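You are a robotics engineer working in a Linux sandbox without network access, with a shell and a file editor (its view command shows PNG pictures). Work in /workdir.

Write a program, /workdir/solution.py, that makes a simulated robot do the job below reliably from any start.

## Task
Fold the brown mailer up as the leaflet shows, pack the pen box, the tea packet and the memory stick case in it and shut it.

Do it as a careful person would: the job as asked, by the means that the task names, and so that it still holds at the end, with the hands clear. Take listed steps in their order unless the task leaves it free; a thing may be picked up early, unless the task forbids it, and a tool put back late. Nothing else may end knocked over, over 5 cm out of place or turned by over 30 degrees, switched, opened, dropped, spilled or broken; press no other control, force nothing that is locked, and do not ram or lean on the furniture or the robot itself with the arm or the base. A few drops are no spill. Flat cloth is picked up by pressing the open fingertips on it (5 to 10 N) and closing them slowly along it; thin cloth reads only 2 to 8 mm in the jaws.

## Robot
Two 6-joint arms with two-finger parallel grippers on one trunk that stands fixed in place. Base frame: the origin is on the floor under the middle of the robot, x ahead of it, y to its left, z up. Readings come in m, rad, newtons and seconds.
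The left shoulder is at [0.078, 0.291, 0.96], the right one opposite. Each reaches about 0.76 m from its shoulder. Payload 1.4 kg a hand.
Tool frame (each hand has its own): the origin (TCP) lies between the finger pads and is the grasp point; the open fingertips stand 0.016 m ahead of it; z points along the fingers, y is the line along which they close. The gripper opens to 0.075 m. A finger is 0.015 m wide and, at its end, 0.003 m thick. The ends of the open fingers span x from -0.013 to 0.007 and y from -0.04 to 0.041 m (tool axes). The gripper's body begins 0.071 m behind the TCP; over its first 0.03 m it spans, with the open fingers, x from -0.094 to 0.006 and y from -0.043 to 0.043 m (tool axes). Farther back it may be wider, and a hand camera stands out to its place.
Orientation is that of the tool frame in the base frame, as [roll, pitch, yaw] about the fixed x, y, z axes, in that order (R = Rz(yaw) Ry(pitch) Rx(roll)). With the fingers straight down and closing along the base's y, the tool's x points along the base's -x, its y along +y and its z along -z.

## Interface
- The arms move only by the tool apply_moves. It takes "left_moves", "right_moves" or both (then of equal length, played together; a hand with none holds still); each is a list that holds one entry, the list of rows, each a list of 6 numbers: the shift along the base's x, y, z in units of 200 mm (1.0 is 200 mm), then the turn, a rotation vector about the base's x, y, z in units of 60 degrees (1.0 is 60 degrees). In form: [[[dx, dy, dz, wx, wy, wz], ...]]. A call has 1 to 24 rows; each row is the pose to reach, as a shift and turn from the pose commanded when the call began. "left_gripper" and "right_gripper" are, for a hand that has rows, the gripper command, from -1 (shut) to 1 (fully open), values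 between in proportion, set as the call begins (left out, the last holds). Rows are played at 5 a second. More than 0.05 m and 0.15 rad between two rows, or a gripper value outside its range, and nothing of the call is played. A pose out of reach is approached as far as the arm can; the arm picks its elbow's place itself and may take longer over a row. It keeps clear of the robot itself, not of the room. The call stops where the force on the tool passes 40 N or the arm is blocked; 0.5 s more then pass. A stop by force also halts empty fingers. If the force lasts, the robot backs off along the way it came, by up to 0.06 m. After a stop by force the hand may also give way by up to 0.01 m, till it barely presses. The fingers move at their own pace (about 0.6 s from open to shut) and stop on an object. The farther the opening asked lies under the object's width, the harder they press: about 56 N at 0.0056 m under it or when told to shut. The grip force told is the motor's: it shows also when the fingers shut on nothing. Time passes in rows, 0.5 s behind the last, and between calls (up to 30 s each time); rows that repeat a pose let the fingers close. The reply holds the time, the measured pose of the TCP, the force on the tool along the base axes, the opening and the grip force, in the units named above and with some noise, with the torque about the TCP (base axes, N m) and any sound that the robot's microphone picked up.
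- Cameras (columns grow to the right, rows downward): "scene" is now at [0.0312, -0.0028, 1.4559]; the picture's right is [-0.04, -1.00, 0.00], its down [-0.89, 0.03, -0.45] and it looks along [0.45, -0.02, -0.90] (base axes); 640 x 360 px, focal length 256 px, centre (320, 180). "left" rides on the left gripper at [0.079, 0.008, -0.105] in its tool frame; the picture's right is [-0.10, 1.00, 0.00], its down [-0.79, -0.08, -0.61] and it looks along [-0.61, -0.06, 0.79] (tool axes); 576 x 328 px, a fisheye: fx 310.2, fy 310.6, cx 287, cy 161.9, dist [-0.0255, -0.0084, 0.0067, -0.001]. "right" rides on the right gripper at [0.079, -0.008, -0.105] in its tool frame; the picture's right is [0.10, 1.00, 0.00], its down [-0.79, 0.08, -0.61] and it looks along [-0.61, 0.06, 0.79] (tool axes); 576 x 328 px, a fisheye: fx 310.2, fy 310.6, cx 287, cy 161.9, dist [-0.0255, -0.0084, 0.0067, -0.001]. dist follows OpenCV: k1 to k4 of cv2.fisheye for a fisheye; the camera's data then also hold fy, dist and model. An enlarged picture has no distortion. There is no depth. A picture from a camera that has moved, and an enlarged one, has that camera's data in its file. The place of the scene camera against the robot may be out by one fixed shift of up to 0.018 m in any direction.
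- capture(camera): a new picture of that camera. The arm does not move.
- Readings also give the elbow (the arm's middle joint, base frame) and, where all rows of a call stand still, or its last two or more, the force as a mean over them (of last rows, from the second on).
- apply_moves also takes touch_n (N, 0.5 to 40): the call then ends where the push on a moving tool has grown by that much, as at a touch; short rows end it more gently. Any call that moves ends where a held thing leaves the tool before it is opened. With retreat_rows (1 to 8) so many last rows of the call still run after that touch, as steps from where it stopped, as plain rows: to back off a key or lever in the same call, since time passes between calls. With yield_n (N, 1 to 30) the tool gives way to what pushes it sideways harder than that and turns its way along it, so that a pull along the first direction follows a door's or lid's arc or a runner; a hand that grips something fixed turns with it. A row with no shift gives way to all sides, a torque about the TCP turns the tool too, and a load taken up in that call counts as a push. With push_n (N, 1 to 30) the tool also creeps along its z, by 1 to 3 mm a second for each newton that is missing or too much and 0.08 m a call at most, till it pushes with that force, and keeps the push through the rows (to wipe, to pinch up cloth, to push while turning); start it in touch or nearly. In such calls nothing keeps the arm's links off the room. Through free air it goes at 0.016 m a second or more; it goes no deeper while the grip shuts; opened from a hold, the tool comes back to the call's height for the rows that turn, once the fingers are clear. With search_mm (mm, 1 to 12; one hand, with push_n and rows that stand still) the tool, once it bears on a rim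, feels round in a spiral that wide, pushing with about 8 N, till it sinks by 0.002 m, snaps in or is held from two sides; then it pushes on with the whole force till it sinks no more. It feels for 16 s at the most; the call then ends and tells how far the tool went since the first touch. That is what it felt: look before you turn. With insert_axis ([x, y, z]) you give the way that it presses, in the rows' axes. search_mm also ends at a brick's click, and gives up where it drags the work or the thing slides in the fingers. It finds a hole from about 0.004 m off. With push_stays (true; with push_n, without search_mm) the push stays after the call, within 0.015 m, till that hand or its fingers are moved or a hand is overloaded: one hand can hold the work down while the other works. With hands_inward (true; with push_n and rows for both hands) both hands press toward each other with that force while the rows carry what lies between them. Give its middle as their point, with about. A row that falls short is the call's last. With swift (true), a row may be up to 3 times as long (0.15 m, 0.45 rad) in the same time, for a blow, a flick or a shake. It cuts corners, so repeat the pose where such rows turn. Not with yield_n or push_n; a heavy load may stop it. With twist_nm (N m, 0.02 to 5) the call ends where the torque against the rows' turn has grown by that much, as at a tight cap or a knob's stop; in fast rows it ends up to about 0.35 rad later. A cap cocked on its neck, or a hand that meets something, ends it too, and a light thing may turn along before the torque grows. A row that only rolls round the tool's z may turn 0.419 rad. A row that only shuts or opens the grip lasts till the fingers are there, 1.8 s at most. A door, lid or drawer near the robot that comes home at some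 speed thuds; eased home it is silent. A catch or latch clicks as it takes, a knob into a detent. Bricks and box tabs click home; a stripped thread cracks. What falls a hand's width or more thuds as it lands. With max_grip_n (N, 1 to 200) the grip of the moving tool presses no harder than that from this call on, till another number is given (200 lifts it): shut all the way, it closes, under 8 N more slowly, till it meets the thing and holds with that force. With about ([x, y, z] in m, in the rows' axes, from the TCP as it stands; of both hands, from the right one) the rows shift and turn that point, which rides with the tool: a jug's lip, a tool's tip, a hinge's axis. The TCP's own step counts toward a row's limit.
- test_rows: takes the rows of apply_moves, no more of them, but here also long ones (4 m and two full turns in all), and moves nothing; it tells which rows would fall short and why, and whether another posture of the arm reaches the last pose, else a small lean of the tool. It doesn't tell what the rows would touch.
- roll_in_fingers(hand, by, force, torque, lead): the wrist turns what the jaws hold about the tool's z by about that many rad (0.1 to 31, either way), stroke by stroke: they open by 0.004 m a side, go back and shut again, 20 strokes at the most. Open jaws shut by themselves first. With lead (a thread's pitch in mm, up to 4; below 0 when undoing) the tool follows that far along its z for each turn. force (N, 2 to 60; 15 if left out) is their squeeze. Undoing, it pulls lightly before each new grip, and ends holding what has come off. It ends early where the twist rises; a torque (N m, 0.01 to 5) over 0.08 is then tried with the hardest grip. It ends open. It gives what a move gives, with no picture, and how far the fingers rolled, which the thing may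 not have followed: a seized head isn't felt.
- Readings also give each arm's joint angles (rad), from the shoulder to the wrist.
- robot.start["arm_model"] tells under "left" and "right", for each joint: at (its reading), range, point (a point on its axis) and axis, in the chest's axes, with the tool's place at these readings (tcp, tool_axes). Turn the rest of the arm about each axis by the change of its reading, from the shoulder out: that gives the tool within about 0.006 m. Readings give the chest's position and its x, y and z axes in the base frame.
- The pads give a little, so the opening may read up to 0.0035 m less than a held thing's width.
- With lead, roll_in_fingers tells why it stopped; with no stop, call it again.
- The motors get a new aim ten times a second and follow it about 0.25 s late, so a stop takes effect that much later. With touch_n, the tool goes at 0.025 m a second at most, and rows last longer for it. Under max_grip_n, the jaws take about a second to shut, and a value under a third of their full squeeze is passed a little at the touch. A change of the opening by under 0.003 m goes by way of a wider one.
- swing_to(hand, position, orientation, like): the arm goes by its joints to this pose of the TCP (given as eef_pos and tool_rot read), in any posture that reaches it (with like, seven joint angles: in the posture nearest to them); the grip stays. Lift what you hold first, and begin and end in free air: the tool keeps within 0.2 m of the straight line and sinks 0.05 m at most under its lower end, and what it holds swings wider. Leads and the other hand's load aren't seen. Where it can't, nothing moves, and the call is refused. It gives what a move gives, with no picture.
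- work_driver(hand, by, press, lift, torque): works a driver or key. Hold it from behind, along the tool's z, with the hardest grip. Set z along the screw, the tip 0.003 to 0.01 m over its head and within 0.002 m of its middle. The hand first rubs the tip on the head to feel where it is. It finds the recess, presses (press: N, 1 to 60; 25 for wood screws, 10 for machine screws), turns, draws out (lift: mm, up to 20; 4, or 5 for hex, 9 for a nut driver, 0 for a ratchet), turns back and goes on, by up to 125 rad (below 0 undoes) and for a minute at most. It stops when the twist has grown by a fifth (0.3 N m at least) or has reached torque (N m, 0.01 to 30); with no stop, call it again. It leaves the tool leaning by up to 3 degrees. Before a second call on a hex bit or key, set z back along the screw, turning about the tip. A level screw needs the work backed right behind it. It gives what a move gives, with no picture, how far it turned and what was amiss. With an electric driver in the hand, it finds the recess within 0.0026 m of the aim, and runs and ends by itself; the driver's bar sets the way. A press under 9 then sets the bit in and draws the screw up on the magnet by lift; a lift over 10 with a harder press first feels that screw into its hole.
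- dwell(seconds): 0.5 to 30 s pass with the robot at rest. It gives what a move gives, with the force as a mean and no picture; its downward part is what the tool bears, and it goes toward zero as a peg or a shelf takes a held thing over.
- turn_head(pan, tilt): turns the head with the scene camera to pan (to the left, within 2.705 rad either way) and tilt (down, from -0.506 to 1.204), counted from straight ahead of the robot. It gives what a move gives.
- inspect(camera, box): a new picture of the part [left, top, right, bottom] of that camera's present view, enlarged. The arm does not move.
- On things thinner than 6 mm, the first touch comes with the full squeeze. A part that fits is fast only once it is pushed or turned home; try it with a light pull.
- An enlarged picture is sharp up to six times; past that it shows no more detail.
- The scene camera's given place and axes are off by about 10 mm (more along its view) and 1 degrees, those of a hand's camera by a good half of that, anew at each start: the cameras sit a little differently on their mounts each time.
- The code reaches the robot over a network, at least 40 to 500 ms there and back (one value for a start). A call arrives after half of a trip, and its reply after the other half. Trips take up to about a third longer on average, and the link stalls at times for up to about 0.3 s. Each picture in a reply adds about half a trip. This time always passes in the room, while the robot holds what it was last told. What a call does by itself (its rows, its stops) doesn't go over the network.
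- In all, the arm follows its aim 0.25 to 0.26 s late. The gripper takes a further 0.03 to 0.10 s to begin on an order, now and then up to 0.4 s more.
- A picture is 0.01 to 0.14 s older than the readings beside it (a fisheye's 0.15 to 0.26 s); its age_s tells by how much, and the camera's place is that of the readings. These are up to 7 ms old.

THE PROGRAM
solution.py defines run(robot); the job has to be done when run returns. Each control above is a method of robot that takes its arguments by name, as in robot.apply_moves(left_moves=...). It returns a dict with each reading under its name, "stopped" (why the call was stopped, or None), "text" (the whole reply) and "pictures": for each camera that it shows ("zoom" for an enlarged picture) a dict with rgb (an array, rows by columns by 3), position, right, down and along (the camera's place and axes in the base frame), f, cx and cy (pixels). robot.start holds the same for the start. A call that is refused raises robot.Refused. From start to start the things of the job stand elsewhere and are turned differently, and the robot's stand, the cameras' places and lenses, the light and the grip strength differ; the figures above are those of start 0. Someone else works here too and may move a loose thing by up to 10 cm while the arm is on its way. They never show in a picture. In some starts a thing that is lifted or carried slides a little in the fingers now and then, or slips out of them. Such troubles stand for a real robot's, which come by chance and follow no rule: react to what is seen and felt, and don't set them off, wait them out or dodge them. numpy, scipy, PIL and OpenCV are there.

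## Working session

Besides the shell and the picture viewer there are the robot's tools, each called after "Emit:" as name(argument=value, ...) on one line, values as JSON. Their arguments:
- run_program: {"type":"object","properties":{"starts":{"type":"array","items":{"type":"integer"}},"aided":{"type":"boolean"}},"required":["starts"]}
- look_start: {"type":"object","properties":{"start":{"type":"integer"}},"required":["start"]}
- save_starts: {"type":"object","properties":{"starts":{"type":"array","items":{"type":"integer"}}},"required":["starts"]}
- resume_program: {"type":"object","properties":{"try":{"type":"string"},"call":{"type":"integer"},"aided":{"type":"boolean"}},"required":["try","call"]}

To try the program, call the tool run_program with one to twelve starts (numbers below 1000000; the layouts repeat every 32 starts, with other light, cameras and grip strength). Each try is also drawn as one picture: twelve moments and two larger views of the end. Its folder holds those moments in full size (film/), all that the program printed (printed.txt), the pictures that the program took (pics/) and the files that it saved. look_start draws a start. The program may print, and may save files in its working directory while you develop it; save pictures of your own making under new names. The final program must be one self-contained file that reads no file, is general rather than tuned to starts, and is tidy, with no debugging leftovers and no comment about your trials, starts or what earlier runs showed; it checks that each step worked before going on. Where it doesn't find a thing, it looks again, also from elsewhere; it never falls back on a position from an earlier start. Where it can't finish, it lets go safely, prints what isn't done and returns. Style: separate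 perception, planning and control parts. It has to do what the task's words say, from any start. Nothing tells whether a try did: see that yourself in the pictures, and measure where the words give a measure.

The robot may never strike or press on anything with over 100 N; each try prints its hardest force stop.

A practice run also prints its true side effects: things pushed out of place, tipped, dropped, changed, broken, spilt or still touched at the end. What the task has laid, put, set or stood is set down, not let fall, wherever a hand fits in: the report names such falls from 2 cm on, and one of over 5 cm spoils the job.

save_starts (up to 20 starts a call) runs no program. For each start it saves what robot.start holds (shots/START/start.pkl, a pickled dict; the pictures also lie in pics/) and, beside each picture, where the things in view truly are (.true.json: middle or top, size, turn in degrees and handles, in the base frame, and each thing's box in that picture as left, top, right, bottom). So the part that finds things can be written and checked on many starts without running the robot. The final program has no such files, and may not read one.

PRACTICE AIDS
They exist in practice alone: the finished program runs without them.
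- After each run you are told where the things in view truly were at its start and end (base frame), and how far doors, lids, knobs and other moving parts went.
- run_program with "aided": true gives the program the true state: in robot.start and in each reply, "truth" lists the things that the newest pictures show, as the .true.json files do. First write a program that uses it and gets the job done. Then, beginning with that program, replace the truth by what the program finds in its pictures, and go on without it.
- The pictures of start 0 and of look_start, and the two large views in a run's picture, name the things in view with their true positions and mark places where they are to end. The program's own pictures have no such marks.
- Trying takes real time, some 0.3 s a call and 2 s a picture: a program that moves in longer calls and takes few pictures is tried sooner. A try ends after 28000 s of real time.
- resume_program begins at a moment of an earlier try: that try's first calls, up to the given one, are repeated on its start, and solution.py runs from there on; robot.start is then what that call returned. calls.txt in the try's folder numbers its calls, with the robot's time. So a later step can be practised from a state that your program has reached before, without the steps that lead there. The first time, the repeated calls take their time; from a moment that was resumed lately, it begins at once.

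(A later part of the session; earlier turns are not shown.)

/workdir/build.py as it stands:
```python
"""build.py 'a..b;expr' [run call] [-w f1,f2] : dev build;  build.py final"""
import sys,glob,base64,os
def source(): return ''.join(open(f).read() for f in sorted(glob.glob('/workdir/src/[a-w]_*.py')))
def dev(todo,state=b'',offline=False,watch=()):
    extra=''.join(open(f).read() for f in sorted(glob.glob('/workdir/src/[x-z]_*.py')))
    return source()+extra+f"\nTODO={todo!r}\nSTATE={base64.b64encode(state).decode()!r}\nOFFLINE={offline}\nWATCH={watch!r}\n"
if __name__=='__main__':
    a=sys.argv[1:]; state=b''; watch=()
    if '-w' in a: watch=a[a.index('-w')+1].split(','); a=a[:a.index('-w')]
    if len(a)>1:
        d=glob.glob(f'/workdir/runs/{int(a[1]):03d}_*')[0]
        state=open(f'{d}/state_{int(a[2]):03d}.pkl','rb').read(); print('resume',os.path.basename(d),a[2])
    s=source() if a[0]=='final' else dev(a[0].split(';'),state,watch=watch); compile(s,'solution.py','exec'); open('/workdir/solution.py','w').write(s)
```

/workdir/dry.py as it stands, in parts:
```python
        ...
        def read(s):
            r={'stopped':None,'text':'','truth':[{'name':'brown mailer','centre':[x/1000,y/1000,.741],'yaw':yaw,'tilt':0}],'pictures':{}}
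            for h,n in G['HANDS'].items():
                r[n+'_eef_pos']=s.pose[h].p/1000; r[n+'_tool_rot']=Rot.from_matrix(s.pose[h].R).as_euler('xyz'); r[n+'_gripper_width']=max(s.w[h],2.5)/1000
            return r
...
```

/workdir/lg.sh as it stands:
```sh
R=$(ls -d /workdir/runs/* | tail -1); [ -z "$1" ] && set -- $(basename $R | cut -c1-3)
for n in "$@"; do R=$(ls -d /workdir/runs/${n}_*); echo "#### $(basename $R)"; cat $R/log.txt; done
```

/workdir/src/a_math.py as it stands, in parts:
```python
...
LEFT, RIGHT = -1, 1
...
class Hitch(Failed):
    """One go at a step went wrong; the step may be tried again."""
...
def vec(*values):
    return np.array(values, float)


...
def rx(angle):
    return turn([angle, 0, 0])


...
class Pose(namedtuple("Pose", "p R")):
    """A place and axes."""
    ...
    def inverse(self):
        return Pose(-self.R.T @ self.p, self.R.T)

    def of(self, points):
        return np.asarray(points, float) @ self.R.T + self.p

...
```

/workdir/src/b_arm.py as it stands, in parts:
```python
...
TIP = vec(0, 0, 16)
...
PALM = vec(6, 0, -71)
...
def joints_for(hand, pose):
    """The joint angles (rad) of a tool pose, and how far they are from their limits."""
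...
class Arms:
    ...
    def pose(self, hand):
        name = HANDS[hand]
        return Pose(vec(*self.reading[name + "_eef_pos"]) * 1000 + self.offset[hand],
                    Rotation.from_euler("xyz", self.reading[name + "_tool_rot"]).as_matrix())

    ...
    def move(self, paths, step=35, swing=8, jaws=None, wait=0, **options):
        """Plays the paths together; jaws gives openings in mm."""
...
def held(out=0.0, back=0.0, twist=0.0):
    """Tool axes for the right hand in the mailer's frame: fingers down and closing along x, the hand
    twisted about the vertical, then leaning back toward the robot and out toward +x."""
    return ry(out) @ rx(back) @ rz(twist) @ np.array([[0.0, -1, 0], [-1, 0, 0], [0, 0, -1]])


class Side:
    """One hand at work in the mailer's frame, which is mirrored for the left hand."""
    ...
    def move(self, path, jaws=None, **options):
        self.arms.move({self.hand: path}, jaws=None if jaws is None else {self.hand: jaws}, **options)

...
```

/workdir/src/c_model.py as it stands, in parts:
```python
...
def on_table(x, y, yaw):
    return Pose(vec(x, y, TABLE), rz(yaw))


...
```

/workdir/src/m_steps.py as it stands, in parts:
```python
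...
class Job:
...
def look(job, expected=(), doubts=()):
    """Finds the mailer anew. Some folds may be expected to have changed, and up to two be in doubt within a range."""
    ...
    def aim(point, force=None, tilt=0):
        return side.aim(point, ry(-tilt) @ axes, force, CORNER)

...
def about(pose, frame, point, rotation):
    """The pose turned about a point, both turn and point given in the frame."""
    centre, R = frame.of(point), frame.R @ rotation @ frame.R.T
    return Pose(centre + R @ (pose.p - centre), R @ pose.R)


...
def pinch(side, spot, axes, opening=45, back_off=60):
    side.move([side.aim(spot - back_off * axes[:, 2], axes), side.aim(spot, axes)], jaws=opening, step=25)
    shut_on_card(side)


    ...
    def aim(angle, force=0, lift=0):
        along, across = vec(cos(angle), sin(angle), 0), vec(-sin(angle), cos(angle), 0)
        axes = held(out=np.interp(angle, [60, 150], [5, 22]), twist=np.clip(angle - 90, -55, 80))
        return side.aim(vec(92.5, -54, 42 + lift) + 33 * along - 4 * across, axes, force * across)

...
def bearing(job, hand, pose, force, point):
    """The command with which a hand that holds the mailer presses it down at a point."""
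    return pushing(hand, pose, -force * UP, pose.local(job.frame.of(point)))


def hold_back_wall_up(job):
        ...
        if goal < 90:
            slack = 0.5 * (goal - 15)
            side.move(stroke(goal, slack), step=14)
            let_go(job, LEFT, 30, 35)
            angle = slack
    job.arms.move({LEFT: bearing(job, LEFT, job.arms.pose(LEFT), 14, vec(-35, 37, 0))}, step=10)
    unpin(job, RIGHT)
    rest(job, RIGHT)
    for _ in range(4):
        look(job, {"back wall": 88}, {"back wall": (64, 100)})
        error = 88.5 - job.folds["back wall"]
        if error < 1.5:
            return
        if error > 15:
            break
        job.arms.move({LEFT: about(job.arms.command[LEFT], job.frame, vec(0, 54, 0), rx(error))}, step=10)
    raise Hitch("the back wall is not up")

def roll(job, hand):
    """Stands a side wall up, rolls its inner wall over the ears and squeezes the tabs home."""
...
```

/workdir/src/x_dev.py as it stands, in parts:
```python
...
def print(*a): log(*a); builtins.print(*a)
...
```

```bash
cd /workdir && cat src/d_sight.py
```

```text
# ---------------------------------------------------------------- perception: pictures

CARD_TINT = vec(0.2, -0.32)
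MAP_CELL = 3.0


class View:
    """A picture of the scene camera, with what the robot's own arms hide marked."""

    def __init__(self, picture, mount=SAME, cast=vec(0, 0)):
        axes = Rotation.from_matrix(np.column_stack([picture[key] for key in ("right", "down", "along")]))
        self.pose = Pose(vec(*picture["position"]) * 1000, axes.as_matrix()) @ mount
        self.f, self.centre = picture["f"], vec(picture["cx"], picture["cy"]) - 0.5
        self.rgb = cv2.GaussianBlur(np.float32(picture["rgb"]), (0, 0), 0.7) * np.float32(np.exp([-cast[0], 0, -cast[1]]))
        logs = np.log(self.rgb + 4)
        self.tint = logs[..., ::2] - logs[..., 1:2]
        self.light = np.log(self.rgb.mean(2) + 10)
        self.clear = np.ones(self.light.shape, np.float32)

    def project(self, points, pose=None):
        local = (pose or self.pose).local(points)
        return self.centre + self.f * local[..., :2] / local[..., 2:]

    def rays(self, pixels):
        flat = (np.asarray(pixels, float) - self.centre) / self.f
        return np.concatenate([flat, np.ones_like(flat[..., :1])], -1) @ self.pose.R.T

    def on_plane(self, pixels, height):
        rays = self.rays(pixels)
        return self.pose.p + rays * (height - self.pose.p[2]) / rays[..., 2:]

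    def hide_arm(self, hand, tool):
        places = arm_at(hand, joints_for(hand, tool)[0])[0]
        for first, last, radius in ((places[1], places[2], 50), (places[2], places[3], 50), (places[3], places[4], 55),
                                    (places[4], tool.of([-44, 0, -95]), 62), (tool.of([-44, 0, -70]), tool.of([-20, 0, -35]), 50),
                                    (tool.of([-20, 0, -35]), tool.of(TIP), 24), (places[4], tool.of([85, 0, -105]), 28)):
            for point in np.linspace(first, last, 9):
                size = self.f * radius / self.pose.local(point)[2]
                if 0 < size < 2000:
                    cv2.circle(self.clear, np.int32(self.project(point)).tolist(), int(size), 0, -1)

    def card(self):
        """From 0 to 1, how much each pixel has the card's colour."""
        red, blue = self.tint[..., 0], self.tint[..., 1]
        return above(red - blue, 0.27, 0.2) * above(red, 0.03, 0.1) * above(-red, -0.57, 0.1)

    def colours(self, card_light):
        """From 0 to 1, how much each pixel has the colour of each thing, of the table and of its mat."""
        red, blue, light = self.tint[..., 0], self.tint[..., 1], self.light - card_light
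        grey = above(red, -0.06, 0.04) * above(-red, -0.11, 0.04) * above(blue, -0.18, 0.06)
        return {"pen box": above(blue, 0.15, 0.08) * above(-red, 0.05, 0.06),
                "tea packet": above(-red, 0.14, 0.1) * above(-blue, 0.13, 0.1),
                "memory stick case": grey * above(light, 0.15, 0.2),
                "table": above(-red, 0.07, 0.04) * above(-np.abs(blue - 0.04), -0.1, 0.04) * above(light, -0.35, 0.1),
                "mat": grey * above(-light, -0.15, 0.2)}


def above(value, limit, blur):
    return np.clip((value - limit) / blur + 0.5, 0, 1)


def sample(image, pixels, outside=0.0):
    pixels = np.float32(pixels)
    grid = pixels.reshape(len(pixels), -1, 2)
    return cv2.remap(image, grid, None, cv2.INTER_LINEAR, borderValue=outside).reshape(pixels.shape[:-1] + image.shape[2:])


def paint(shape, polygons):
    mask = np.zeros(shape[:2], np.uint8)
    for polygon in polygons:
        cv2.fillConvexPoly(mask, np.int32(np.round(polygon * 16)), 1, shift=4)
    return mask


class Map:
    """A patch of a level plane, seen from straight above."""

    def __init__(self, low, high, height=TABLE, cell=MAP_CELL):
        self.low, self.cell = vec(*low), cell
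        x, y = np.meshgrid(np.arange(low[0], high[0], cell), np.arange(low[1], high[1], cell))
        self.points = np.dstack([x, y, np.full(x.shape, height)])
        self.shape = x.shape

    def of(self, view, image):
        return sample(image, view.project(self.points))

    def cells(self, points):
        return (np.asarray(points)[..., :2] - self.low) / self.cell

    def paint(self, polygons):
        return paint(self.shape, [self.cells(polygon) for polygon in polygons])


# ---------------------------------------------------------------- perception: the mailer

def rim_of(outline, spacing=6):
    """Points along an outline, and points just inside and just ahead of each."""
    outline = np.array([(x, y, 0) for x, y in outline])
    points = []
    for first, last in zip(outline, np.roll(outline, -1, 0)):
        count = round(np.linalg.norm(last - first) / spacing)
        ahead = unit(last - first)
        inward = np.cross(UP, ahead) * np.sign(np.cross(UP, ahead) @ (outline.mean(0) - first))
        points += [(point, point + inward, point + ahead) for point in np.linspace(first, last, 2 * count + 1)[1::2]]
    return np.array(points)


RIMS = {name: rim_of(panel.outline) for name, panel in PANELS.items()}


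class Sketch:
    """How the mailer would look in a view, if it stood and were folded like this."""

    def __init__(self, view, frame, folds):
        self.view, self.poses = view, panel_poses(frame, folds)
        self.polygons = [view.project(polygon) for polygon in faces(self.poses)]
        self.mask = paint(view.light.shape, self.polygons)

    def edges(self):
        """The points of all panels' rims: in the picture, their outward directions, and whether they can be seen."""
        rims = np.vstack([self.poses[name].of(rim) for name, rim in RIMS.items()])
        pixels, inside, ahead = self.view.project(rims).transpose(1, 0, 2)
        normals = (ahead - pixels)[:, ::-1] * (1, -1)
        normals *= (np.sign(((pixels - inside) * normals).sum(1)) / (np.linalg.norm(normals, axis=1) + 1e-9))[:, None]
        seen = sample(self.view.clear, pixels) > 0.5
        for name, panel in PANELS.items():
            eye, points = self.poses[name].local(self.view.pose.p), self.poses[name].local(rims[:, 0])
            crossing = points[:, :2] + (eye - points)[:, :2] * (points[:, 2] / (points[:, 2] - eye[2]))[:, None]
            outline = np.array(panel.outline)
            sides, offsets = np.roll(outline, -1, 0) - outline, crossing[:, None] - outline
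            turning = sides[:, 0] * offsets[..., 1] - sides[:, 1] * offsets[..., 0]
            seen &= ~(((turning > 0).all(1) | (turning < 0).all(1)) & (points[:, 2] * np.sign(eye[2]) < -1))
        return pixels, normals, seen


class MailerFinder:
    """Fits the folding blank to one view."""

    def __init__(self, view):
        self.view = view
        self.card = view.card()
        self.vote = (2 * self.card - 1) * view.clear
        self.warmth = view.rgb[..., 0] - view.rgb[..., 2]
        slope = np.hypot(*(cv2.Sobel(view.light, cv2.CV_32F, *order) / 8 for order in ((1, 0), (0, 1))))
        self.edge_vote = 2 * (np.minimum(slope / 0.07, 1) - 0.3) * view.clear * cv2.dilate(self.card, np.ones((5, 5)))

    def locate(self, frame, folds, radius, swing):
        """The frame near this one at which the outline covers the card best."""
        area = Map(frame.p[:2] - 420 - radius, frame.p[:2] + 420 + radius)
        votes, best = area.of(self.view, self.vote), (-np.inf, frame)
        border = int(radius / MAP_CELL)
        for yaw in frame.yaw + np.arange(-swing, swing + 1, 3):
            outline = [self.view.on_plane(self.view.project(face), TABLE)
                       for face in faces(panel_poses(on_table(*frame.p[:2], yaw), folds))]
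            scores = cv2.matchTemplate(votes, np.float32(area.paint(outline)[border:-border, border:-border]), cv2.TM_CCORR)
            _, score, _, cell = cv2.minMaxLoc(scores)
            if score > best[0]:
                best = score, on_table(*(frame.p[:2] + (vec(*cell) - border) * MAP_CELL), yaw)
        return best[1]

    def score(self, frame, folds):
        sketch = Sketch(self.view, frame, folds)
        pixels, normals, seen = sketch.edges()
        half = normals[:, ::-1] * (1, -1) * 3 * self.view.f / np.linalg.norm(frame.p - self.view.pose.p)
        lines = np.zeros_like(sketch.mask)
        cv2.polylines(lines, np.int32(np.stack([pixels - half, pixels + half], 1)[seen] * 16), False, 1, 3, shift=4)
        return (sketch.mask * self.vote).sum() + (lines * self.edge_vote).sum()

    def scan(self, frame, folds, choices):
        """The folds with those of the given angles that explain the picture best."""
        trials = ({**folds, **dict(zip(choices, map(float, angles)))} for angles in product(*choices.values()))
        return max(trials, key=lambda trial: self.score(frame, trial))

    def fit(self, frame, folds, doubts, radius=60, swing=12):
        """The frame and folds in the picture, given the ranges of one or two folds in doubt, and how well they fit."""
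        for _ in range(2):
            frame = self.refine(self.locate(frame, folds, radius, swing), folds, [])[0]
            folds = self.scan(frame, folds, {name: np.arange(low, high + 1, 2 * len(doubts)) for name, (low, high) in doubts.items()})
            radius, swing = 12, 3
        frame, eased, _, share = self.refine(frame, folds, list(FLAT))
        eased = self.scan(frame, eased, {name: eased[name] + vec(0, -1, 1, -2, 2) for name in doubts})
        return frame, {**folds, **{name: eased[name] for name in doubts}}, share

    def refine(self, frame, folds, names, level=False):
        """Pulls the outline onto the card's edges, by the frame, the named folds and, if asked, the camera's tilt and height.
        Returns the frame, the folds, the camera's pose and the share of the outline that was met."""
        def state(values):
            tilt = turn([*values[3:5], 0]) if level else np.eye(3)
            camera = Pose(self.view.pose.p + level * values[5] * UP, tilt @ self.view.pose.R)
            return (on_table(*(frame.p[:2] + values[:2]), frame.yaw + values[2]),
                    {**folds, **{name: folds[name] + change for name, change in zip(names, values[6:])}}, camera)

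        def rim(values):
            place, angles, camera = state(values)
            poses = panel_poses(place, angles)
            return self.view.project(np.vstack([poses[name].of(rim[:, 0]) for name, rim in RIMS.items()]), camera)

        values, doubt = np.zeros(6 + len(names)), vec(50, 50, 10, 1, 1, 12, *[2] * len(names))
        spread = 0.5 * self.view.f / np.linalg.norm(frame.p - self.view.pose.p)
        for reach in (9, 5, 3):
            sketch = Sketch(self.view, *state(values)[:2])
            pixels, normals, seen = sketch.edges()
            seen &= (sample(sketch.mask, pixels + 3 * normals) + sample(sketch.mask, pixels + 6 * normals)) == 0
            if seen.sum() < 20:
                return frame, folds, self.view.pose, 0
            pixels, normals, steps = rim(values)[seen], normals[seen], np.arange(-reach, reach + 0.1, 0.25)
            line = pixels[:, None] + normals[:, None] * steps[:, None]
            drop = sample(self.warmth, line - normals[:, None]) - sample(self.warmth, line + normals[:, None])
            found = line[np.arange(len(line)), drop.argmax(1)]
            good = (sample(self.card, found - 3 * normals) - sample(self.card, found + 3 * normals)) > 0.5

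            def misses(values):
                return ((found - rim(values)[seen]) * normals).sum(1)[good] - spread

            values = least_squares(lambda v: np.r_[misses(v), v / doubt], values, loss="soft_l1", f_scale=0.7,
                                   x_scale=doubt, max_nfev=12).x
        return (*state(values), (np.abs(misses(values)) < 2.5).sum() / len(good))


# ---------------------------------------------------------------- perception: the table and the things

Table = namedtuple("Table", "front right area clutter")


def find_table(view, colours):
    """The table's front and right edges, and a map of what lies on it besides the card."""
    area = Map((120, -620), (760, 420))
    top, clear = area.of(view, colours["table"]) > 0.5, area.of(view, view.clear) > 0.5
    bare = top | (area.of(view, colours["mat"] + view.card()) > 0.5)
    top = cv2.morphologyEx(np.uint8(top), cv2.MORPH_OPEN, np.ones((5, 5))) > 0
    x, y = area.points[0, :, 0], area.points[:, 0, 1]
    fronts = [x[row.argmax()] for row, seen in zip(top, clear) if row.any() and seen[max(row.argmax() - 3, 0)]]
    rights = [y[row.argmax()] for row, seen in zip(top.T, clear.T) if row.any() and seen[max(row.argmax() - 3, 0)]]
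    if min(len(fronts), len(rights)) < 15:
        return None
    clutter = cv2.morphologyEx(np.uint8(~bare & clear), cv2.MORPH_OPEN, np.ones((4, 4)))
    return Table(np.percentile(fronts, 30), np.percentile(rights, 30), area, clutter)


def find_thing(view, colours, name, low, high):
    """The pose of a thing that lies between two corners of the table, or None."""
    thing = THINGS[name]
    area = Map(vec(*low) - 90, vec(*high) + 90, TABLE + 0.75 * thing.height, 2)
    clear = area.of(view, view.clear)
    colour, patch, best = area.of(view, colours[name]) * clear, Map((-90, -90), (91, 91), cell=2), (0.45, None)
    for yaw in range(0, 180, 2):
        inner, outer = (np.float32(patch.paint([footprint(on_table(0, 0, yaw), thing.length + more, thing.width + more)]))
                        for more in (3, 22))
        ring = outer - inner
        seen = np.maximum(cv2.matchTemplate(clear, inner / inner.sum(), cv2.TM_CCORR), 0.75)
        scores = cv2.matchTemplate(colour, inner / inner.sum() - 1.2 * ring / ring.sum(), cv2.TM_CCORR) / np.sqrt(seen)
        _, score, _, cell = cv2.minMaxLoc(scores)
        if score > best[0]:
            best = score, on_table(*(vec(*low) + 2 * vec(*cell)), yaw)
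    return best[1]


def find_fingertip(view, tool):
    """Where the near corner of shut fingers touches the card, or None."""
    pixels = np.dstack(np.indices(view.light.shape)[::-1])
    expected, behind = view.project([tool.of(CORNER), tool.of(CORNER - (20, 0, 28))])
    scale = view.f / np.linalg.norm(tool.p - view.pose.p)
    card = cv2.morphologyEx(np.uint8(view.card() > 0.5), cv2.MORPH_OPEN, np.ones((3, 3)))
    dark = np.uint8((card == 0) & (view.light < np.median(view.light[card > 0]) - 0.1)
                    & (np.linalg.norm(pixels - expected, axis=2) < 48 * scale))
    count, parts = cv2.connectedComponents(cv2.morphologyEx(dark, cv2.MORPH_OPEN, np.ones((3, 3))))
    if count < 2:
        return None
    finger = pixels[parts == np.bincount(parts.ravel())[1:].argmax() + 1]
    lead = finger @ unit(expected - behind)
    corner = finger[lead > lead.max() - 1.5 * scale].mean(0)
    return view.on_plane(corner, TABLE + CARD + 1) if np.linalg.norm(corner - expected) < 42 * scale else None


class Eyes:
    """The scene camera, with what has been learnt of its mount and its colours."""

    def __init__(self, robot, arms):
        self.robot, self.arms = robot, arms
        self.mount, self.cast, self.card_light = SAME, vec(0, 0), 0
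        self.whole = None

    def turn(self, pan, tilt):
        self.robot.turn_head(pan=pan, tilt=tilt)
        self.whole = self.robot.capture(camera="scene")["pictures"]["scene"]
        return self.marked(self.whole)

    def marked(self, picture):
        view = View(picture, self.mount, self.cast)
        for hand in HANDS:
            view.hide_arm(hand, self.arms.pose(hand))
        return view

    def view(self, points, margin=16):
        """An enlarged view of these points."""
        whole = View(self.whole, self.mount)
        pixels, size = whole.project(points), vec(*whole.light.shape[::-1])
        box = [*np.clip(pixels.min(0) - margin, 0, size - 40), *np.clip(pixels.max(0) + margin, 40, size)]
        return self.marked(self.robot.inspect(camera="scene", box=[int(value) for value in box])["pictures"]["zoom"])

    def learn(self, frame):
        """Takes the camera's tilt, height and colours from the flat blank near this frame. Returns its frame, or None."""
        view = self.view(corners(frame, FLAT))
        finder = MailerFinder(view)
        frame, _, camera, share = finder.refine(finder.locate(frame, FLAT, 30, 6), FLAT, [], level=True)
        if share < 0.7:
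            return None
        inside = Sketch(view, frame, FLAT).mask * view.clear > 0
        self.mount = self.mount @ view.pose.inverse() @ camera
        self.cast = self.cast + np.median(view.tint[inside], 0) - CARD_TINT
        self.card_light = np.median(view.light[inside])
        return frame

    def shift(self, by):
        self.mount = self.mount.shifted(by @ View(self.whole).pose.R)

    def things(self, names, low, high):
        """The poses of those of the named things that are seen between two corners of the table."""
        view = self.view([(x, y, TABLE) for x in (low[0] - 50, high[0] + 50) for y in (low[1] - 50, high[1] + 50)], 4)
        colours = view.colours(self.card_light)
        found = {name: find_thing(view, colours, name, low, high) for name in names}
        return {name: pose for name, pose in found.items() if pose}
```

```bash
cd /workdir && ls dev/src_old; grep -n -A42 "def hold_back_wall_up" dev/src_old/m_steps.py | cut -c1-170; sed -n '/crease_right_side done/,/^158/p' runs/067_start5/moves.txt; ls runs | tail -30 | tr '\n' ' '
```

```text
a_math.py
b_arm.py
c_model.py
d_sight.py
m_steps.py
n_end.py
x_dev.py
y_try.py
250:def hold_back_wall_up(job):
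251-    """Swings the back wall up by its left ear, in strokes with a new grip each, and keeps it there."""
252-    side, hinge = job.side(LEFT), vec(92.5, 54, 1.5)
253-    pin(job, RIGHT, 30, -5, held(out=14, back=22), 14)
254-    angle = 0
255-    for goal in (58, 84, 92):
256-        pinch(side, hinge + rx(angle) @ vec(0, 38, 18), held(out=3, back=-2), opening=30, back_off=45, max_grip_n=200)
257-        start = job.arms.command[LEFT]
258-
259-        def stroke(first, last):
260-            return [about(start, job.frame, hinge, rx(a - angle)) for a in span(first, last, 6)]
261-
262-        side.move(stroke(angle, goal), step=12, wait=1)
263-        show(side); truth(job)
264-        if goal < 90:
265-            slack = 0.5 * (goal - 15)
266-            side.move(stroke(goal, slack), step=14)
267-            let_go(job, LEFT, 30, 35)
268-            angle = slack
269-    job.arms.move({LEFT: bearing(job, LEFT, job.arms.pose(LEFT), 14, vec(-35, 37, 0))}, step=10)
270-    unpin(job, RIGHT)
271-    rest(job, RIGHT)
272-    job.folds["back wall"] = 88
273-    look(job)
274-    for _ in range(3):
275-        error = 88 - job.folds["back wall"]
276-        if error < 1.5:
277-            return
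278-        if error > 15:
279-            break
280-        job.arms.move({LEFT: about(job.arms.command[LEFT], job.frame, vec(0, 54, 0), rx(error))}, step=10)
281-        look(job)
282-    raise Failed("the back wall is not up")
283-
284-
285-def roll(job, hand):
286-    """Stands a side wall up, rolls its inner wall over the ears and squeezes the tabs home."""
287-    side = job.side(hand)
288-
289-    def aim(outer, bend, lean, opening, force=2.0):
290-        point, across = behind_strip(outer, bend, lean)
291-        return side.aim(point, held(out=lean, back=30), force * across, vec(0, opening / 2 + 1.5, 16))
292-
== crease_right_side done 153 t351  @391,48,-88
== fold_right_side 153
154 pin:3 r[28 -2 16] F[ 0.3 -0.4  0.2] w0.1  @391,48,-88
155 pin:4 r[ 35 -11   5] F[ -1.6   1.6 -17.1] w0.1  @390,48,-88
156 hold_back_wall_up:6 l[93 94 23] F[-0.2 -0.2 -1. ] w30.2  @390,48,-88
157 hold_back_wall_up:6 l[94 94 22] F[-0.3 -0.1 -0.8] w2.2 Lbe=89 @390,48,-88
158 hold_back_wall_up:12 l[93 59 51] F[-2.1  8.4 -8.2] w2.2 BW=57 @391,48,-89
040_start9 041_start9 042_start9 043_start9 044_start9 045_start9 046_start9 047_start9 048_start9 049_start9 050_start9 051_start9 052_start9 053_start9 054_start9 055_start1 055_start12 055_start22 056_start22 057_start22 058_start22 059_start22 060_start22 061_start22 062_start22 063_start22 064_start22 065_start22 066_start22 067_start5 
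```

```bash
cd /workdir && grep -l "hold_back_wall_up\|BW=8[0-9]" runs/0[3-6]*/log.txt | tr '\n' ' '; echo; for r in runs/056_start22 runs/057_start22 runs/055_start22; do echo "## $r"; grep -n "BW" $r/log.txt | cut -c1-200 | head -14; done; ls runs/067_start5 runs/067_start5/pics | tr '\n' ' ' | cut -c1-1500
```

```text
runs/041_start9/log.txt runs/042_start9/log.txt runs/044_start9/log.txt runs/045_start9/log.txt runs/046_start9/log.txt runs/047_start9/log.txt runs/048_start9/log.txt runs/049_start9/log.txt runs/050_start9/log.txt runs/051_start9/log.txt runs/052_start9/log.txt runs/053_start9/log.txt runs/054_start9/log.txt runs/057_start22/log.txt runs/058_start22/log.txt runs/059_start22/log.txt runs/060_start22/log.txt runs/061_start22/log.txt runs/062_start22/log.txt runs/063_start22/log.txt runs/064_start22/log.txt runs/065_start22/log.txt runs/066_start22/log.txt runs/067_start5/log.txt 
## runs/056_start22
42:  76  Row=3.8 FW=49.2 BW=5.7 Lbe=86.1 @ [385, 46, 783] -91.0 49
## runs/057_start22
6:  76  Row=4.1 FW=49.7 Rbe=93.3 BW=5.4 Lbe=86.0 @ [384, 46, 783] -91.0 50
7:  84  Row=0.3 FW=23.0 BW=0.0 Lbe=87.3 @ [401, 47, 742] -92.0 
17: 110  BW=56.7 Lbe=88.9 @ [402, 48, 741] -93.0 
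18: 117  FW=83.6 BW=21.5 @ [402, 46, 761] -93.0 20
23: 126  BW=70.7 @ [400, 47, 741] -94.0 
24: 133  FW=80.9 BW=27.6 @ [403, 45, 765] -94.0 26
29: 142  FW=81.4 BW=82.8 lid=-0.8 Lbe=92.8 @ [401, 54, 741] -98.0 
30: 149  BW=35.1 lid=-1.3 Lbe=90.9 @ [402, 54, 742] -98.0 
35: 154  FW=90.9 BW=31.5 @ [406, 41, 741] -91.0 
38: 166  Rfe=94.9 FW=80.7 BW=31.0 @ [373, 67, 769] -93.0 30
41: 171  FW=91.6 BW=28.9 @ [414, 100, 768] -94.0 28
43: 176  FW=92.3 BW=28.3 Lfe=-30.3 @ [457, 94, 757] -113.0 16
47: 188  FW=91.8 BW=29.7 @ [506, 111, 752] -111.0 11
53: 205  BW=30.8 Low=0.7 @ [397, 32, 741] -90.0 
## runs/055_start22
runs/067_start5: calls.txt film film.png log.txt look_010.pkl look_034.pkl look_040.pkl look_047.pkl look_053.pkl look_068.pkl look_083.pkl look_096.pkl look_109.pkl look_113.pkl look_123.pkl look_127.pkl look_137.pkl look_141.pkl look_153.pkl look_176.pkl look_178.pkl look_180.pkl moves.txt pics printed.txt solution.py state_011.pkl state_033.pkl state_053.pkl state_083.pkl state_109.pkl state_137.pkl state_153.pkl things_011.pkl things_013.pkl things_022.pkl things_024.pkl things_033.pkl  runs/067_start5/pics: 000_left.json 000_left.png 000_right.json 000_right.png 000_scene.json 000_scene.png 003_scene.json 003_scene.png 004_zoom.json 004_zoom.png 008_zoom.json 008_zoom.png 011_zoom.json 011_zoom.png 012_zoom.json 012_zoom.png 016_zoom.json 016_zoom.png 027_zoom.json 027_zoom.png 029_zoom.json 029_zoom.png 040_zoom.json 040_zoom.png 041_zoom.json 041_zoom.png 050_zoom.json 050_zoom.png 051_zoom.json 051_zoom.png 055_zoom.json 055_zoom.png 058_zoom.json 058_zoom.png 066_zoom.json 066_zoom.png 086_zoom.json 086_zoom.png 106_zoom.json 106_zoom.png 121_zoom.json 121_zoom.png 137_zoom.json 137_zoom.png 142_zoom.json 142_zoom.png 154_zoom.json 154_zoom.png 158_zoom.json 158_zoom.png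 170_zoom.json 170_zoom.png 174_zoom.json 174_zoom.png 188_zoom.json 188_zoom.png 213_zoom.json 213_zoom.png 215_zoom.json 215_zoom.png 217_zoom.json 217_zoom.png 
```

```bash
cd /workdir && for r in 058_start22 059_start22 060_start22 041_start9 042_start9; do echo "## $r"; grep -n "BW\|click" runs/$r/log.txt | cut -c1-170 | head -16; done
```

```text
## 058_start22
6:  76  Row=4.0 FW=50.6 Rbe=93.3 BW=4.3 Lbe=86.1 @ [384, 46, 784] -91.0 51
7:  84  Row=0.5 FW=23.5 BW=-0.0 Lbe=87.2 @ [401, 48, 741] -92.0 
40: 166  BW=55.6 Rw=1.1 Lbe=88.8 @ [403, 46, 741] -90.0 
43: 174  BW=81.8 Lbe=89.9 @ [406, 46, 741] -92.0 
46: 182  Row=45.3 BW=88.3 @ [407, 46, 742] -92.0 
## 059_start22
13: 166  BW=53.8 Lbe=88.9 @ [401, 47, 741] -90.0 
16: 174  BW=79.7 Lbe=89.4 @ [403, 47, 741] -92.0 
19: 182  Row=45.4 BW=88.2 @ [403, 47, 741] -92.0 
28:  !! 204 heard: click, click
32: 215  BW=83.6 lid=-0.4 @ [403, 47, 741] -91.0 
## 060_start22
2: 190  Rfe=95.0 Row=90.4 Rwt=15.1 Riw=11.6 FW=91.7 Rbe=93.2 BW=88.3 Lfe=94.2 Rw=1.1 lid=-1.1 Lbe=88.5 @ [403, 48, 741] -92.0 
5:  !! 201 heard: click, click
9: 213  BW=83.4 Lfe=95.1 lid=-0.4 @ [403, 47, 741] -91.0 
22:  !! 242 heard: click, click
70: 342 all Rfe=89.4 Row=89.5 Rwt=88.9 Riw=90.5 FW=83.6 Rbe=89.4 BW=83.5 Lfe=89.4 Rw=88.7 Low=89.6 lid=69.9 Liw=93.2 Lwt=86.2 Lbe=89.4 Lw=88.7 tuck flap=31.8 @ [430, 36, 
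## 041_start9
8: 170  Rfe=94.8 FW=89.7 Riw=1.3 Row=43.5 Rwt=1.2 Rbe=84.4 Lfe=95.2 BW=56.9 Lbe=88.6 @ [392, 63, 741] -103.0 
9: 175  Rfe=94.8 FW=89.7 Riw=1.3 Row=43.5 Rwt=1.2 Rbe=84.4 Lfe=95.2 BW=22.0 Lbe=89.0 @ [394, 63, 741] -104.0 
12: 179  Rfe=94.8 FW=89.7 Riw=1.3 Row=43.4 Rwt=1.2 Rbe=84.4 Lfe=95.2 BW=80.7 Lbe=87.9 @ [396, 62, 741] -105.0 
13: 184  Rfe=94.8 FW=89.7 Riw=1.3 Row=43.4 Rwt=1.2 Rbe=84.4 Lfe=95.1 BW=33.5 Lbe=87.9 @ [397, 62, 741] -106.0 
16: 188  Rfe=94.8 FW=89.7 Riw=1.3 Row=43.4 Rwt=1.2 Rbe=84.4 Lfe=95.1 BW=83.5 Lbe=86.4 @ [397, 62, 741] -106.0 
17: 190  Rfe=94.8 FW=89.7 Riw=1.3 Row=43.4 Rwt=1.2 Rbe=84.4 Lfe=95.1 BW=84.0 Lbe=86.3 @ [397, 62, 741] -106.0 
18: 193  Rfe=94.8 FW=89.7 Riw=1.2 Row=43.4 Rwt=1.2 Rbe=84.4 Lfe=95.1 BW=84.0 Lbe=86.3 Rw=1.2 @ [398, 62, 741] -106.0 
19: 195  Rfe=94.8 FW=89.7 Riw=1.2 Row=43.4 Rwt=1.2 Rbe=84.4 Lfe=95.1 BW=88.4 Lbe=87.7 Rw=1.2 @ [400, 63, 741] -108.0 
22: 196  Rfe=94.8 FW=89.7 Riw=1.2 Row=43.4 Rwt=1.2 Rbe=84.4 Lfe=95.1 BW=88.4 Lbe=87.7 Rw=1.2 @ [400, 63, 741] -108.0 
26: 199  Rfe=94.8 FW=89.7 Riw=12.5 Row=90.4 Rwt=14.2 Rbe=84.4 Lfe=95.1 BW=88.5 Lbe=87.8 Rw=1.2 @ [400, 63, 741] -108.0 
28: 202  Rfe=94.8 FW=89.7 Riw=13.2 Row=90.3 Rwt=62.4 Rbe=90.1 Lfe=95.1 BW=88.5 Lbe=87.9 Rw=1.2 @ [400, 63, 741] -108.0 
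30: 205  Rfe=94.7 FW=89.7 Riw=15.2 Row=90.3 Rwt=99.2 Rbe=90.1 Lfe=95.1 BW=88.5 Lbe=87.9 Rw=1.2 @ [400, 63, 741] -108.0 
32: 208  Rfe=94.2 FW=89.7 Riw=43.9 Row=90.3 Rwt=99.3 Rbe=90.0 Lfe=95.1 BW=88.5 Lbe=87.9 Rw=1.2 @ [400, 63, 741] -108.0 
34: 211  Rfe=93.2 FW=89.7 Riw=61.2 Row=90.3 Rwt=99.1 Rbe=89.8 Lfe=95.1 BW=88.5 Lbe=87.9 Rw=1.2 @ [400, 63, 741] -108.0 
36: 214  Rfe=89.5 FW=89.7 Riw=109.1 Row=89.9 Rwt=71.0 Rbe=89.5 Lfe=95.0 BW=88.9 Lbe=89.3 Rw=1.2 @ [400, 64, 741] -109.0 
37: 218  Rfe=88.8 FW=89.7 Riw=58.2 Row=51.3 Rwt=56.3 Rbe=89.5 Lfe=95.0 BW=89.0 Lbe=89.3 Rw=1.2 @ [400, 64, 741] -109.0 
## 042_start9
2: 197  Rfe=94.8 FW=89.7 Riw=1.2 Row=43.4 Rwt=1.2 Rbe=84.4 Lfe=95.1 BW=88.4 Lbe=87.7 Rw=1.2 @ [400, 63, 741] -108.0 
6: 200  Rfe=94.8 FW=89.7 Riw=12.7 Row=90.4 Rwt=14.4 Rbe=84.4 Lfe=95.1 BW=88.5 Lbe=87.8 Rw=1.2 @ [400, 63, 741] -108.0 
8: 205  Rfe=89.7 FW=89.7 Riw=63.6 Row=89.3 Rwt=98.3 Rbe=89.7 Lfe=95.1 BW=88.6 Lbe=87.9 Rw=1.2 @ [400, 63, 741] -108.0 
```

View /workdir/runs/067_start5/pics/213_zoom.png

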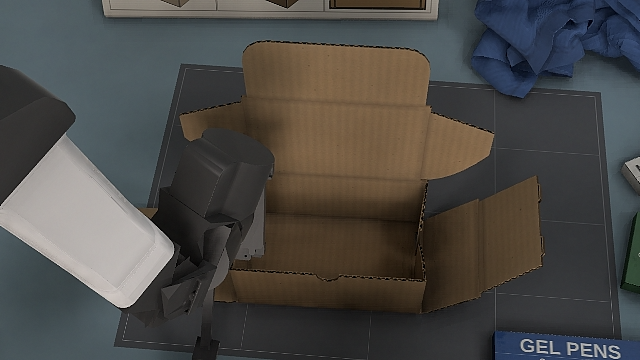

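```bash
cd /workdir && cat dev/geom.py | cut -c1-220; python3 - <<'E'
import pickle,numpy as np
exec(open('src/a_math.py').read()); exec(open('src/b_arm.py').read())
np.set_printoptions(precision=1,suppress=True)
for n in (176,178,180):
    d=pickle.load(open(f'runs/067_start5/look_{n}.pkl','rb')); F=Pose(*d['frame']); P=F.inverse()@Pose(*d['poses'][-1])
    z=P.R[:,2]; print(n,P.of(TIP),'lean',np.degrees(np.arctan2(z[1],-z[2])).round(1),'cam',P.of([79,8,-105]),'palm',P.of(PALM))
E
ls runs/067_start5/film
```

```text
import sys; sys.path.insert(0,'/workdir/dev')
from lib0 import *
from builtins import print
from scipy.spatial import cKDTree
def _box(x0,x1,y0,y1,t0,t1,st=6):
    g=lambda a,b: np.linspace(a,b,max(2,int(abs(b-a)/st)+2))
    P=np.stack(np.meshgrid(g(x0,x1),g(y0,y1),g(t0,t1),indexing='ij'),-1)
    m=np.ones(P.shape[:3],bool); m[1:-1,1:-1,1:-1]=False
    return P[m]
def _cyl(a,b,r,st=7):
    a=np.array(a,float);b=np.array(b,float); F=frame(b-a,x=[0.3,0.5,0.81]); out=[]
    for t in np.linspace(0,1,int(np.linalg.norm(b-a)/st)+2):
        for rr in ([r] if 0<t<1 else np.linspace(r/3,r,3)):
            an=np.linspace(0,2*np.pi,int(2*np.pi*rr/st)+3)[:-1]
            out.append(a+(b-a)*t+rr*(np.outer(np.cos(an),F[:,0])+np.outer(np.sin(an),F[:,1])))
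    return np.vstack(out)
_cache={}
def hand_parts(hand,w):
    """w opening in mm; parts in tool frame, mm"""
    key=(hand,round(w))
    if key in _cache: return _cache[key]
    parts={}
    for s,n in ((1,'f+'),(-1,'f-')):
        pts=[]
        for t in list(np.arange(0,30,2.))+list(np.arange(30,88,4.)):
            th=2+0.17*t if t<29 else 7+0.37*(t-29); x0=max(-7-0.93*t,-94)
            pts.append(_box(x0,6,s*w/2,s*(w/2+th),t,t,3 if t<30 else 5))
        parts[n]=np.unique(np.vstack(pts),axis=0)
    parts['base']=np.vstack([_box(-94,6,s*w/2,s*(w/2+30),87,103) for s in (1,-1)])
    parts['rail']=_box(-80,-10,-43-w/2*0.6,43+w/2*0.6,95,132)
    parts['motor']=_cyl((-44,0,132),(-44,0,215),33)
    c=8*SIDE[hand]
    parts['cam']=_box(62,98,c-17,c+17,112,155)
    parts['stick']=_box(-11,79,-5,5,145,155)
    for k in parts: parts[k]=parts[k]*[1,1,-1]+[0,0,16]
    _cache[key]=parts
    return parts
def arm_parts(hand,p,R,w):
    out={k:p+v@R.T/1000 for k,v in hand_parts(hand,w).items()}
    q,m=ik(hand,p,R)
    if q is not None:
        P,A,t,_=chain(hand,q)
        out['l4']=_cyl(P[4]*1000,P[3]*1000,33,10)/1000
        out['j4']=_cyl((P[3]-A[3]*0.04)*1000,(P[3]+A[3]*0.04)*1000,33,10)/1000
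        e=unit(P[3]-P[2]); out['fore']=_cyl(P[3]*1000,(P[3]-0.2*e)*1000,35,12)/1000
    return out
def gap(A,B):
    best=(1,None,None)
    for kb,vb in B.items():
        T=cKDTree(vb)
        for ka,va in A.items():
            d=T.query(va,distance_upper_bound=best[0])[0].min()
            if d<best[0]: best=(d,ka,kb)
    return best
176 [-94.5  31.1  37.1] lean 53.3 cam [-113.8 -112.    45.8] palm [-100.3  -42.1   84.1]
178 [-93.   26.7  38.4] lean 57.1 cam [-109.8 -117.1   37.7] palm [-97.7 -49.5  80.6]
180 [-93.5  26.7  41.2] lean 62.3 cam [-108.2 -116.6   27.5] palm [-97.3 -53.   76.3]
00_0s.png
01_21s.png
02_42s.png
03_66s.png
04_93s.png
05_117s.png
06_152s.png
07_181s.png
08_232s.png
09_294s.png
10_345s.png
11_411s.png
```

```bash
cd /workdir && python3 - <<'E'
import re
p='src/m_steps.py'; s=open(p).read()
s=s.replace("""    for goal in (58, 84, 92):
        pinch(side, hinge + rx(angle) @ vec(0, 38, 18), held(out=3, back=-2), opening=30, back_off=45)""","""    for goal in (58, 84, 93):
        pinch(side, hinge + rx(angle) @ vec(0, 46, 18), held(out=3, back=-7), opening=30, back_off=45)""")
a=s.index("    for _ in range(4):\n        look(job, {\"back wall\": 88}"); b=s.index("def roll(")
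s=s[:a]+'''    for _ in range(3):
        look(job, {"back wall": 88}, {"back wall": (64, 100)})
        if job.folds["back wall"] >= 83:
            return
        raised = about(job.arms.pose(LEFT), job.frame, vec(0, 54, 0), rx(min(88 - job.folds["back wall"], 10)))
        job.arms.move({LEFT: bearing(job, LEFT, raised, 14, vec(-35, 37, 0))}, step=10)
    raise Hitch("the back wall is not up")


'''+s[b:]
open(p,'w').write(s)
import numpy as np
ns={}; exec(''.join(open(f'src/{f}.py').read() for f in('a_math','b_arm','c_model')),ns); globals().update(ns)
class A: pass
for X in (372,394):
  S=Side(None,LEFT,on_table(X,40,-90)); h=vec(92.5,54,1.5)
  for ang,goal in((0,58),(21,84),(34,93)):
    print(X,ang,[round(joints_for(LEFT,S.aim(h+rx(a)@vec(0,46,18),rx(a-ang)@held(out=3,back=-7)))[1],2) for a in(ang,goal)])
E
python3 build.py 'fold_right_side..' 67 153 -w hold_back_wall_up,roll
```

```text
372 0 [0.23, np.float64(0.61)]
372 21 [0.3, np.float64(0.46)]
372 34 [np.float64(0.35), np.float64(0.49)]
394 0 [0.02, np.float64(0.69)]
394 21 [0.09, np.float64(0.54)]
394 34 [0.16, np.float64(0.56)]
resume 067_start5 153
```

Emit:
resume_program(try="067_start5", call=153, aided=true)

```text
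start 5: the program ran to its end; ended at 468 s after 88 calls; force stops 0; side effects: none; picture: runs/068_start5/film.png
truly, at the start (base frame, m): brown mailer middle [0.38, 0.131, 0.741], turned -70.0 degrees; pen box middle [0.31, -0.154, 0.748], turned -85.0 degrees; brown mailer inside top [0.383, 0.132, 0.743], turned -70.0 degrees; tea packet middle [0.427, -0.253, 0.748], turned 165.0 degrees; memory stick case middle [0.539, -0.307, 0.748], turned -60.0 degrees; brown mailer front wall middle [0.296, 0.1, 0.741], turned to 0.0 degrees (shut 90.0, open 0.0); brown mailer right front ear middle [0.336, -0.009, 0.741], turned to -0.0 degrees (shut 90.0, open 0.0); brown mailer left front ear middle [0.257, 0.21, 0.741], turned to -0.0 degrees (shut 90.0, open 0.0); brown mailer right outer wall middle [0.424, 0.007, 0.741], turned to -0.0 degrees (shut 90.0, open 0.0); brown mailer left outer wall middle [0.335, 0.254, 0.741], turned to -0.0 degrees (shut 90.0, open 0.0); brown mailer back wall middle [0.464, 0.161, 0.741], turned to -0.0 degrees (shut 90.0, open 0.0); brown mailer right inner wall middle [0.45, -0.066, 0.741], turned to 0.0 degrees (shut 90.0, open 0.0); brown mailer right wall top middle [0.437, -0.03, 0.741], turned to 0.0 degrees (shut 90.0, open 0.0); brown mailer left wall top middle [0.322, 0.291, 0.741], turned to 0.0 degrees (shut 90.0, open 0.0); brown mailer right back ear middle [0.502, 0.051, 0.741], turned to 0.0 degrees (shut 90.0, open 0.0); brown mailer left back ear middle [0.423, 0.27, 0.741], turned to 0.0 degrees (shut 90.0, open 0.0)
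truly, at the end (base frame, m): brown mailer middle [0.411, 0.075, 0.779], turned -90.0 degrees; pen box middle [0.303, -0.193, 0.748], turned -90.0 degrees; brown mailer inside top [0.415, 0.075, 0.777], turned -90.0 degrees; tea packet middle [0.426, -0.288, 0.748], turned 166.0 degrees; memory stick case middle [0.539, -0.307, 0.748], turned -60.0 degrees; brown mailer left inner wall middle [0.41, 0.284, 0.78], turned to -0.1 degrees (shut 90.0, open 0.0); brown mailer left wall top middle [0.41, 0.246, 0.78], turned to 0.2 degrees (shut 90.0, open 0.0); brown mailer left outer wall middle [0.41, 0.207, 0.779], turned to 0.1 degrees (shut 90.0, open 0.0); brown mailer left front ear middle [0.412, 0.166, 0.827], turned to 94.4 degrees (shut 90.0, open 0.0); red t-shirt middle [0.48, 0.628, 0.77]; brown mailer left back ear middle [0.483, 0.166, 0.766], turned to 94.8 degrees (shut 90.0, open 0.0); brown mailer front wall middle [0.395, 0.075, 0.843], turned to 87.4 degrees (shut 90.0, open 0.0); brown mailer right wall top middle [0.432, -0.087, 0.799], turned to 68.1 degrees (shut 90.0, open 0.0); brown mailer right inner wall middle [0.458, -0.079, 0.826], turned to 15.6 degrees (shut 90.0, open 0.0); brown mailer left lid wing middle [0.572, 0.188, 0.742], turned to 0.1 degrees (shut 90.0, open 0.0); brown mailer right outer wall middle [0.421, -0.054, 0.788], turned to 20.3 degrees (shut 90.0, open 0.0)
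truly, parts that move: brown mailer front wall turns from 90 (shut) to 0 (open) degrees: 0 at the start, 0 to 161 on the way, 87.4 at the end; brown mailer right front ear turns from 90 (shut) to 0 (open) degrees: -0 at the start, -76.5 to 172 on the way, 95.1 at the end; brown mailer left front ear turns from 90 (shut) to 0 (open) degrees: -0 at the start, -76.5 to 172 on the way, 94.4 at the end; brown mailer right outer wall turns from 90 (shut) to 0 (open) degrees: -0 at the start, -0.1 to 90.5 on the way, 20.3 at the end; brown mailer left outer wall turns from 90 (shut) to 0 (open) degrees: -0 at the start, -0 to 1.5 on the way, 0.1 at the end; brown mailer back wall turns from 90 (shut) to 0 (open) degrees: -0 at the start, -0.1 to 92.6 on the way, 42.5 at the end; brown mailer right inner wall turns from 90 (shut) to 0 (open) degrees: 0 at the start, 0 to 42.2 on the way, 15.6 at the end; brown mailer right wall top turns from 90 (shut) to 0 (open) degrees: 0 at the start, -0.2 to 117.6 on the way, 68.1 at the end
Stopped: the mailer does not look as it should. Not done: fold right side, fold left side, pack, bend flaps, shut
```

```bash
cd /workdir && sh lg.sh
```

```text
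#### 068_start5
188 look q0.92 BW 93/93 e-4,-1,-0.4  @394,49,-89
236 look q0.54 Row 87/20 BW 112/? e50,3,0.3  @411,75,-90 T44
237 look q0.39 Row 86/20 BW 72/? e50,3,0.4  @411,75,-90 T44
  HITCH 237 the mailer does not look as it should
Stopped: the mailer does not look as it should. Not done: fold right side, fold left side, pack, bend flaps, shut
END FW=87 Rfe=95 Lfe=94 Row=20 Low=0 BW=42 Riw=16 Rwt=68 Lwt=0 Rbe=96 Lbe=95 Liw=-0 Lw=0 lid=-0 Rw=-1 tuck=-0 p[ 268 -108    8] t[363  15   8] m[382 128   8]
```

```bash
cd /workdir && sed -n '/hold_back_wall_up:12/,$p' runs/068_start5/moves.txt | tail -n +14 | cut -c1-150 | head -48
```

```text
181 hold_back_wall_up:6 l[95 82 45] F[-0.5 -0.1 -0.7] w2.0  @394,49,-89
183 hold_back_wall_up:12 l[93 34 50] F[-0.8  3.3 -3.6] w2.0 BW=93 Lbe=89 @394,49,-89
185 hold_back_wall_up:18 l[93 29 45] F[  3.   -1.4 -12.5] w2.0 Lbe=88 @394,49,-89
186 unpin:3 r[ 37 -10  39] F[ 0.7 -0.5  2.2] w0.1 lid=-1 @394,49,-89
187 rest:6 r[ 471 -140  172] F[0.4 0.  1.4] w0.1  @394,49,-89
188 look q0.92 BW 93/93 e-4,-1,-0.4  @394,49,-89
190 roll:9 r[244   0  68] F[-0.2  0.9 -1.7] w74.8  @394,49,-89
192 roll:10 r[171  -3 104] F[-12.8   1.9  -6.5] w73.2 Row=51 Riw=15 Rwt=20 Rw=1 @397,74,-89
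194 roll:13 r[91 -1 73] F[-2.7  0.4 -3.2] w74.7 Row=58 Riw=42 Rwt=67 Rw=-2 @398,88,-88
196 roll:13 r[84  0 74] F[ -5.4   7.4 -16.9] w61.1 Rwt=69 @398,88,-88
198 roll:13 r[79  2 75] F[ -4.7  11.5 -23.8] w45.9  @398,88,-88
200 roll:13 r[71  2 75] F[ -2.7  12.7 -24.8] w27.4  @398,88,-88
202 roll:19 r[74 73 76] F[-1.2 -0.7 -8.8] w27.6 Lbe=84 @419,81,-76
204 roll:20 r[74 72 74] F[-1.1 -1.2 -8.2] w0.0 Riw=37 Rwt=74 @419,81,-76
206 roll:21 r[74 72 74] F[-1.1 -1.2 -8.2] w0.0 Riw=35 Rwt=75 @419,80,-76
208 roll:22 r[76 81 72] F[ -2.3  -0.5 -12. ] w0.0 Riw=27 Rwt=82 @419,80,-76
210 roll:24 r[91 85 61] F[ -3.3  -3.  -15.9] w0.0 Row=55 Riw=4 Rwt=104 Rw=-1 @419,80,-76
212 roll:24 r[138  44   5] F[-6.1 -5.9 -5.9] w12.5 Row=-0 Riw=17 Rwt=115 Lbe=91 @402,82,-86
214 roll:24 r[134  37   2] F[-5.  -4.7 -5.5] w0.2 Riw=21 Rwt=113 Lbe=92 @400,83,-87
216 roll:24 r[135  36   0] F[ -4.2  -3.8 -12.2] w0.2 Rwt=115 @400,83,-87
218 roll:24 r[141  36   1] F[ -5.1  -3.5 -13.4] w11.9 Riw=16 Rwt=118 @400,83,-87
220 roll:24 r[135  36   0] F[ -4.2  -4.1 -12.1] w0.1 Riw=20 Rwt=115 @400,83,-87
222 roll:24 r[137  34  -2] F[ -3.3  -3.1 -18.9] w0.1  @400,83,-87
224 roll:27 r[135  37   1] F[ -4.8  -3.9 -10.1] w0.1  @400,83,-87
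226 roll:28 r[137  39   3] F[-0.6 -0.1 -0.7] w0.1 Riw=22 Rwt=114 @400,83,-87
228 roll:29 r[143  37  26] F[-8.3 -2.  -2.2] w25.4 Row=17 Riw=16 Rwt=104 @400,83,-87
230 roll:30 r[99  6 98] F[-1.  -0.5  0.3] w26.0 Row=43 Rwt=74 Lbe=93 @396,78,-89
231 rest:6 r[ 474 -135  177] F[ 0.4  0.  -1.9] w26.0  @396,78,-89
232 let_go:3 l[115  33  50] F[ 0.3 -1.6  0.4] w2.2 Lbe=95 @397,74,-90
233 let_go:4 l[116  29  45] F[ 0.3 -1.2  1. ] w30.3 BW=43 lid=-0 @396,74,-89 T9
234 let_go:5 l[113 -18  80] F[ 0.8 -5.4  5.9] w30.3 FW=88 @395,74,-89 T7
235 rest:6 l[ 380 -124  176] F[ 0.8 -0.4 -1.2] w30.3 FW=87 Row=20 Rwt=68 @411,75,-90 T44
236 look q0.54 Row 87/20 BW 112/? e50,3,0.3  @411,75,-90 T44
237 look q0.39 Row 86/20 BW 72/? e50,3,0.4  @411,75,-90 T44
  HITCH 237 the mailer does not look as it should
Stopped: the mailer does not look as it should. Not done: fold right side, fold left side, pack, bend flaps, shut
238 withdraw:4 r[ 474 -136  178] F[ 0.2  0.2 -0.6] w26.0 l[ 379 -124  176] F[ 0.2 -0.1 -0.5] w30.3  @411,75,-90 T44
239 withdraw:5 r[ 473 -135  178] F[ 0.3  0.1 -1.2] w37.7 l[ 378 -124  177] F[ 0.3 -0.1 -0.8] w42.1  @411,75,-90 T44
240 withdraw:6 r[ 473 -135  238] F[ 0.1 -0.   0.4] w37.7 l[ 379 -123  235] F[-0.  -0.1  1.4] w42.1  @411,75,-90 T44
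241 rest:6 r[ 475 -133  177] F[ 0.3 -0.3 -2.3] w37.7 l[ 383 -123  176] F[ 0.4 -0.5 -1.5] w42.1  @411,75,-90 T44
END FW=87 Rfe=95 Lfe=94 Row=20 Low=0 BW=42 Riw=16 Rwt=68 Lwt=0 Rbe=96 Lbe=95 Liw=-0 Lw=0 lid=-0 Rw=-1 tuck=-0 p[ 268 -108    8] t[363  15   8] m[382 1
```

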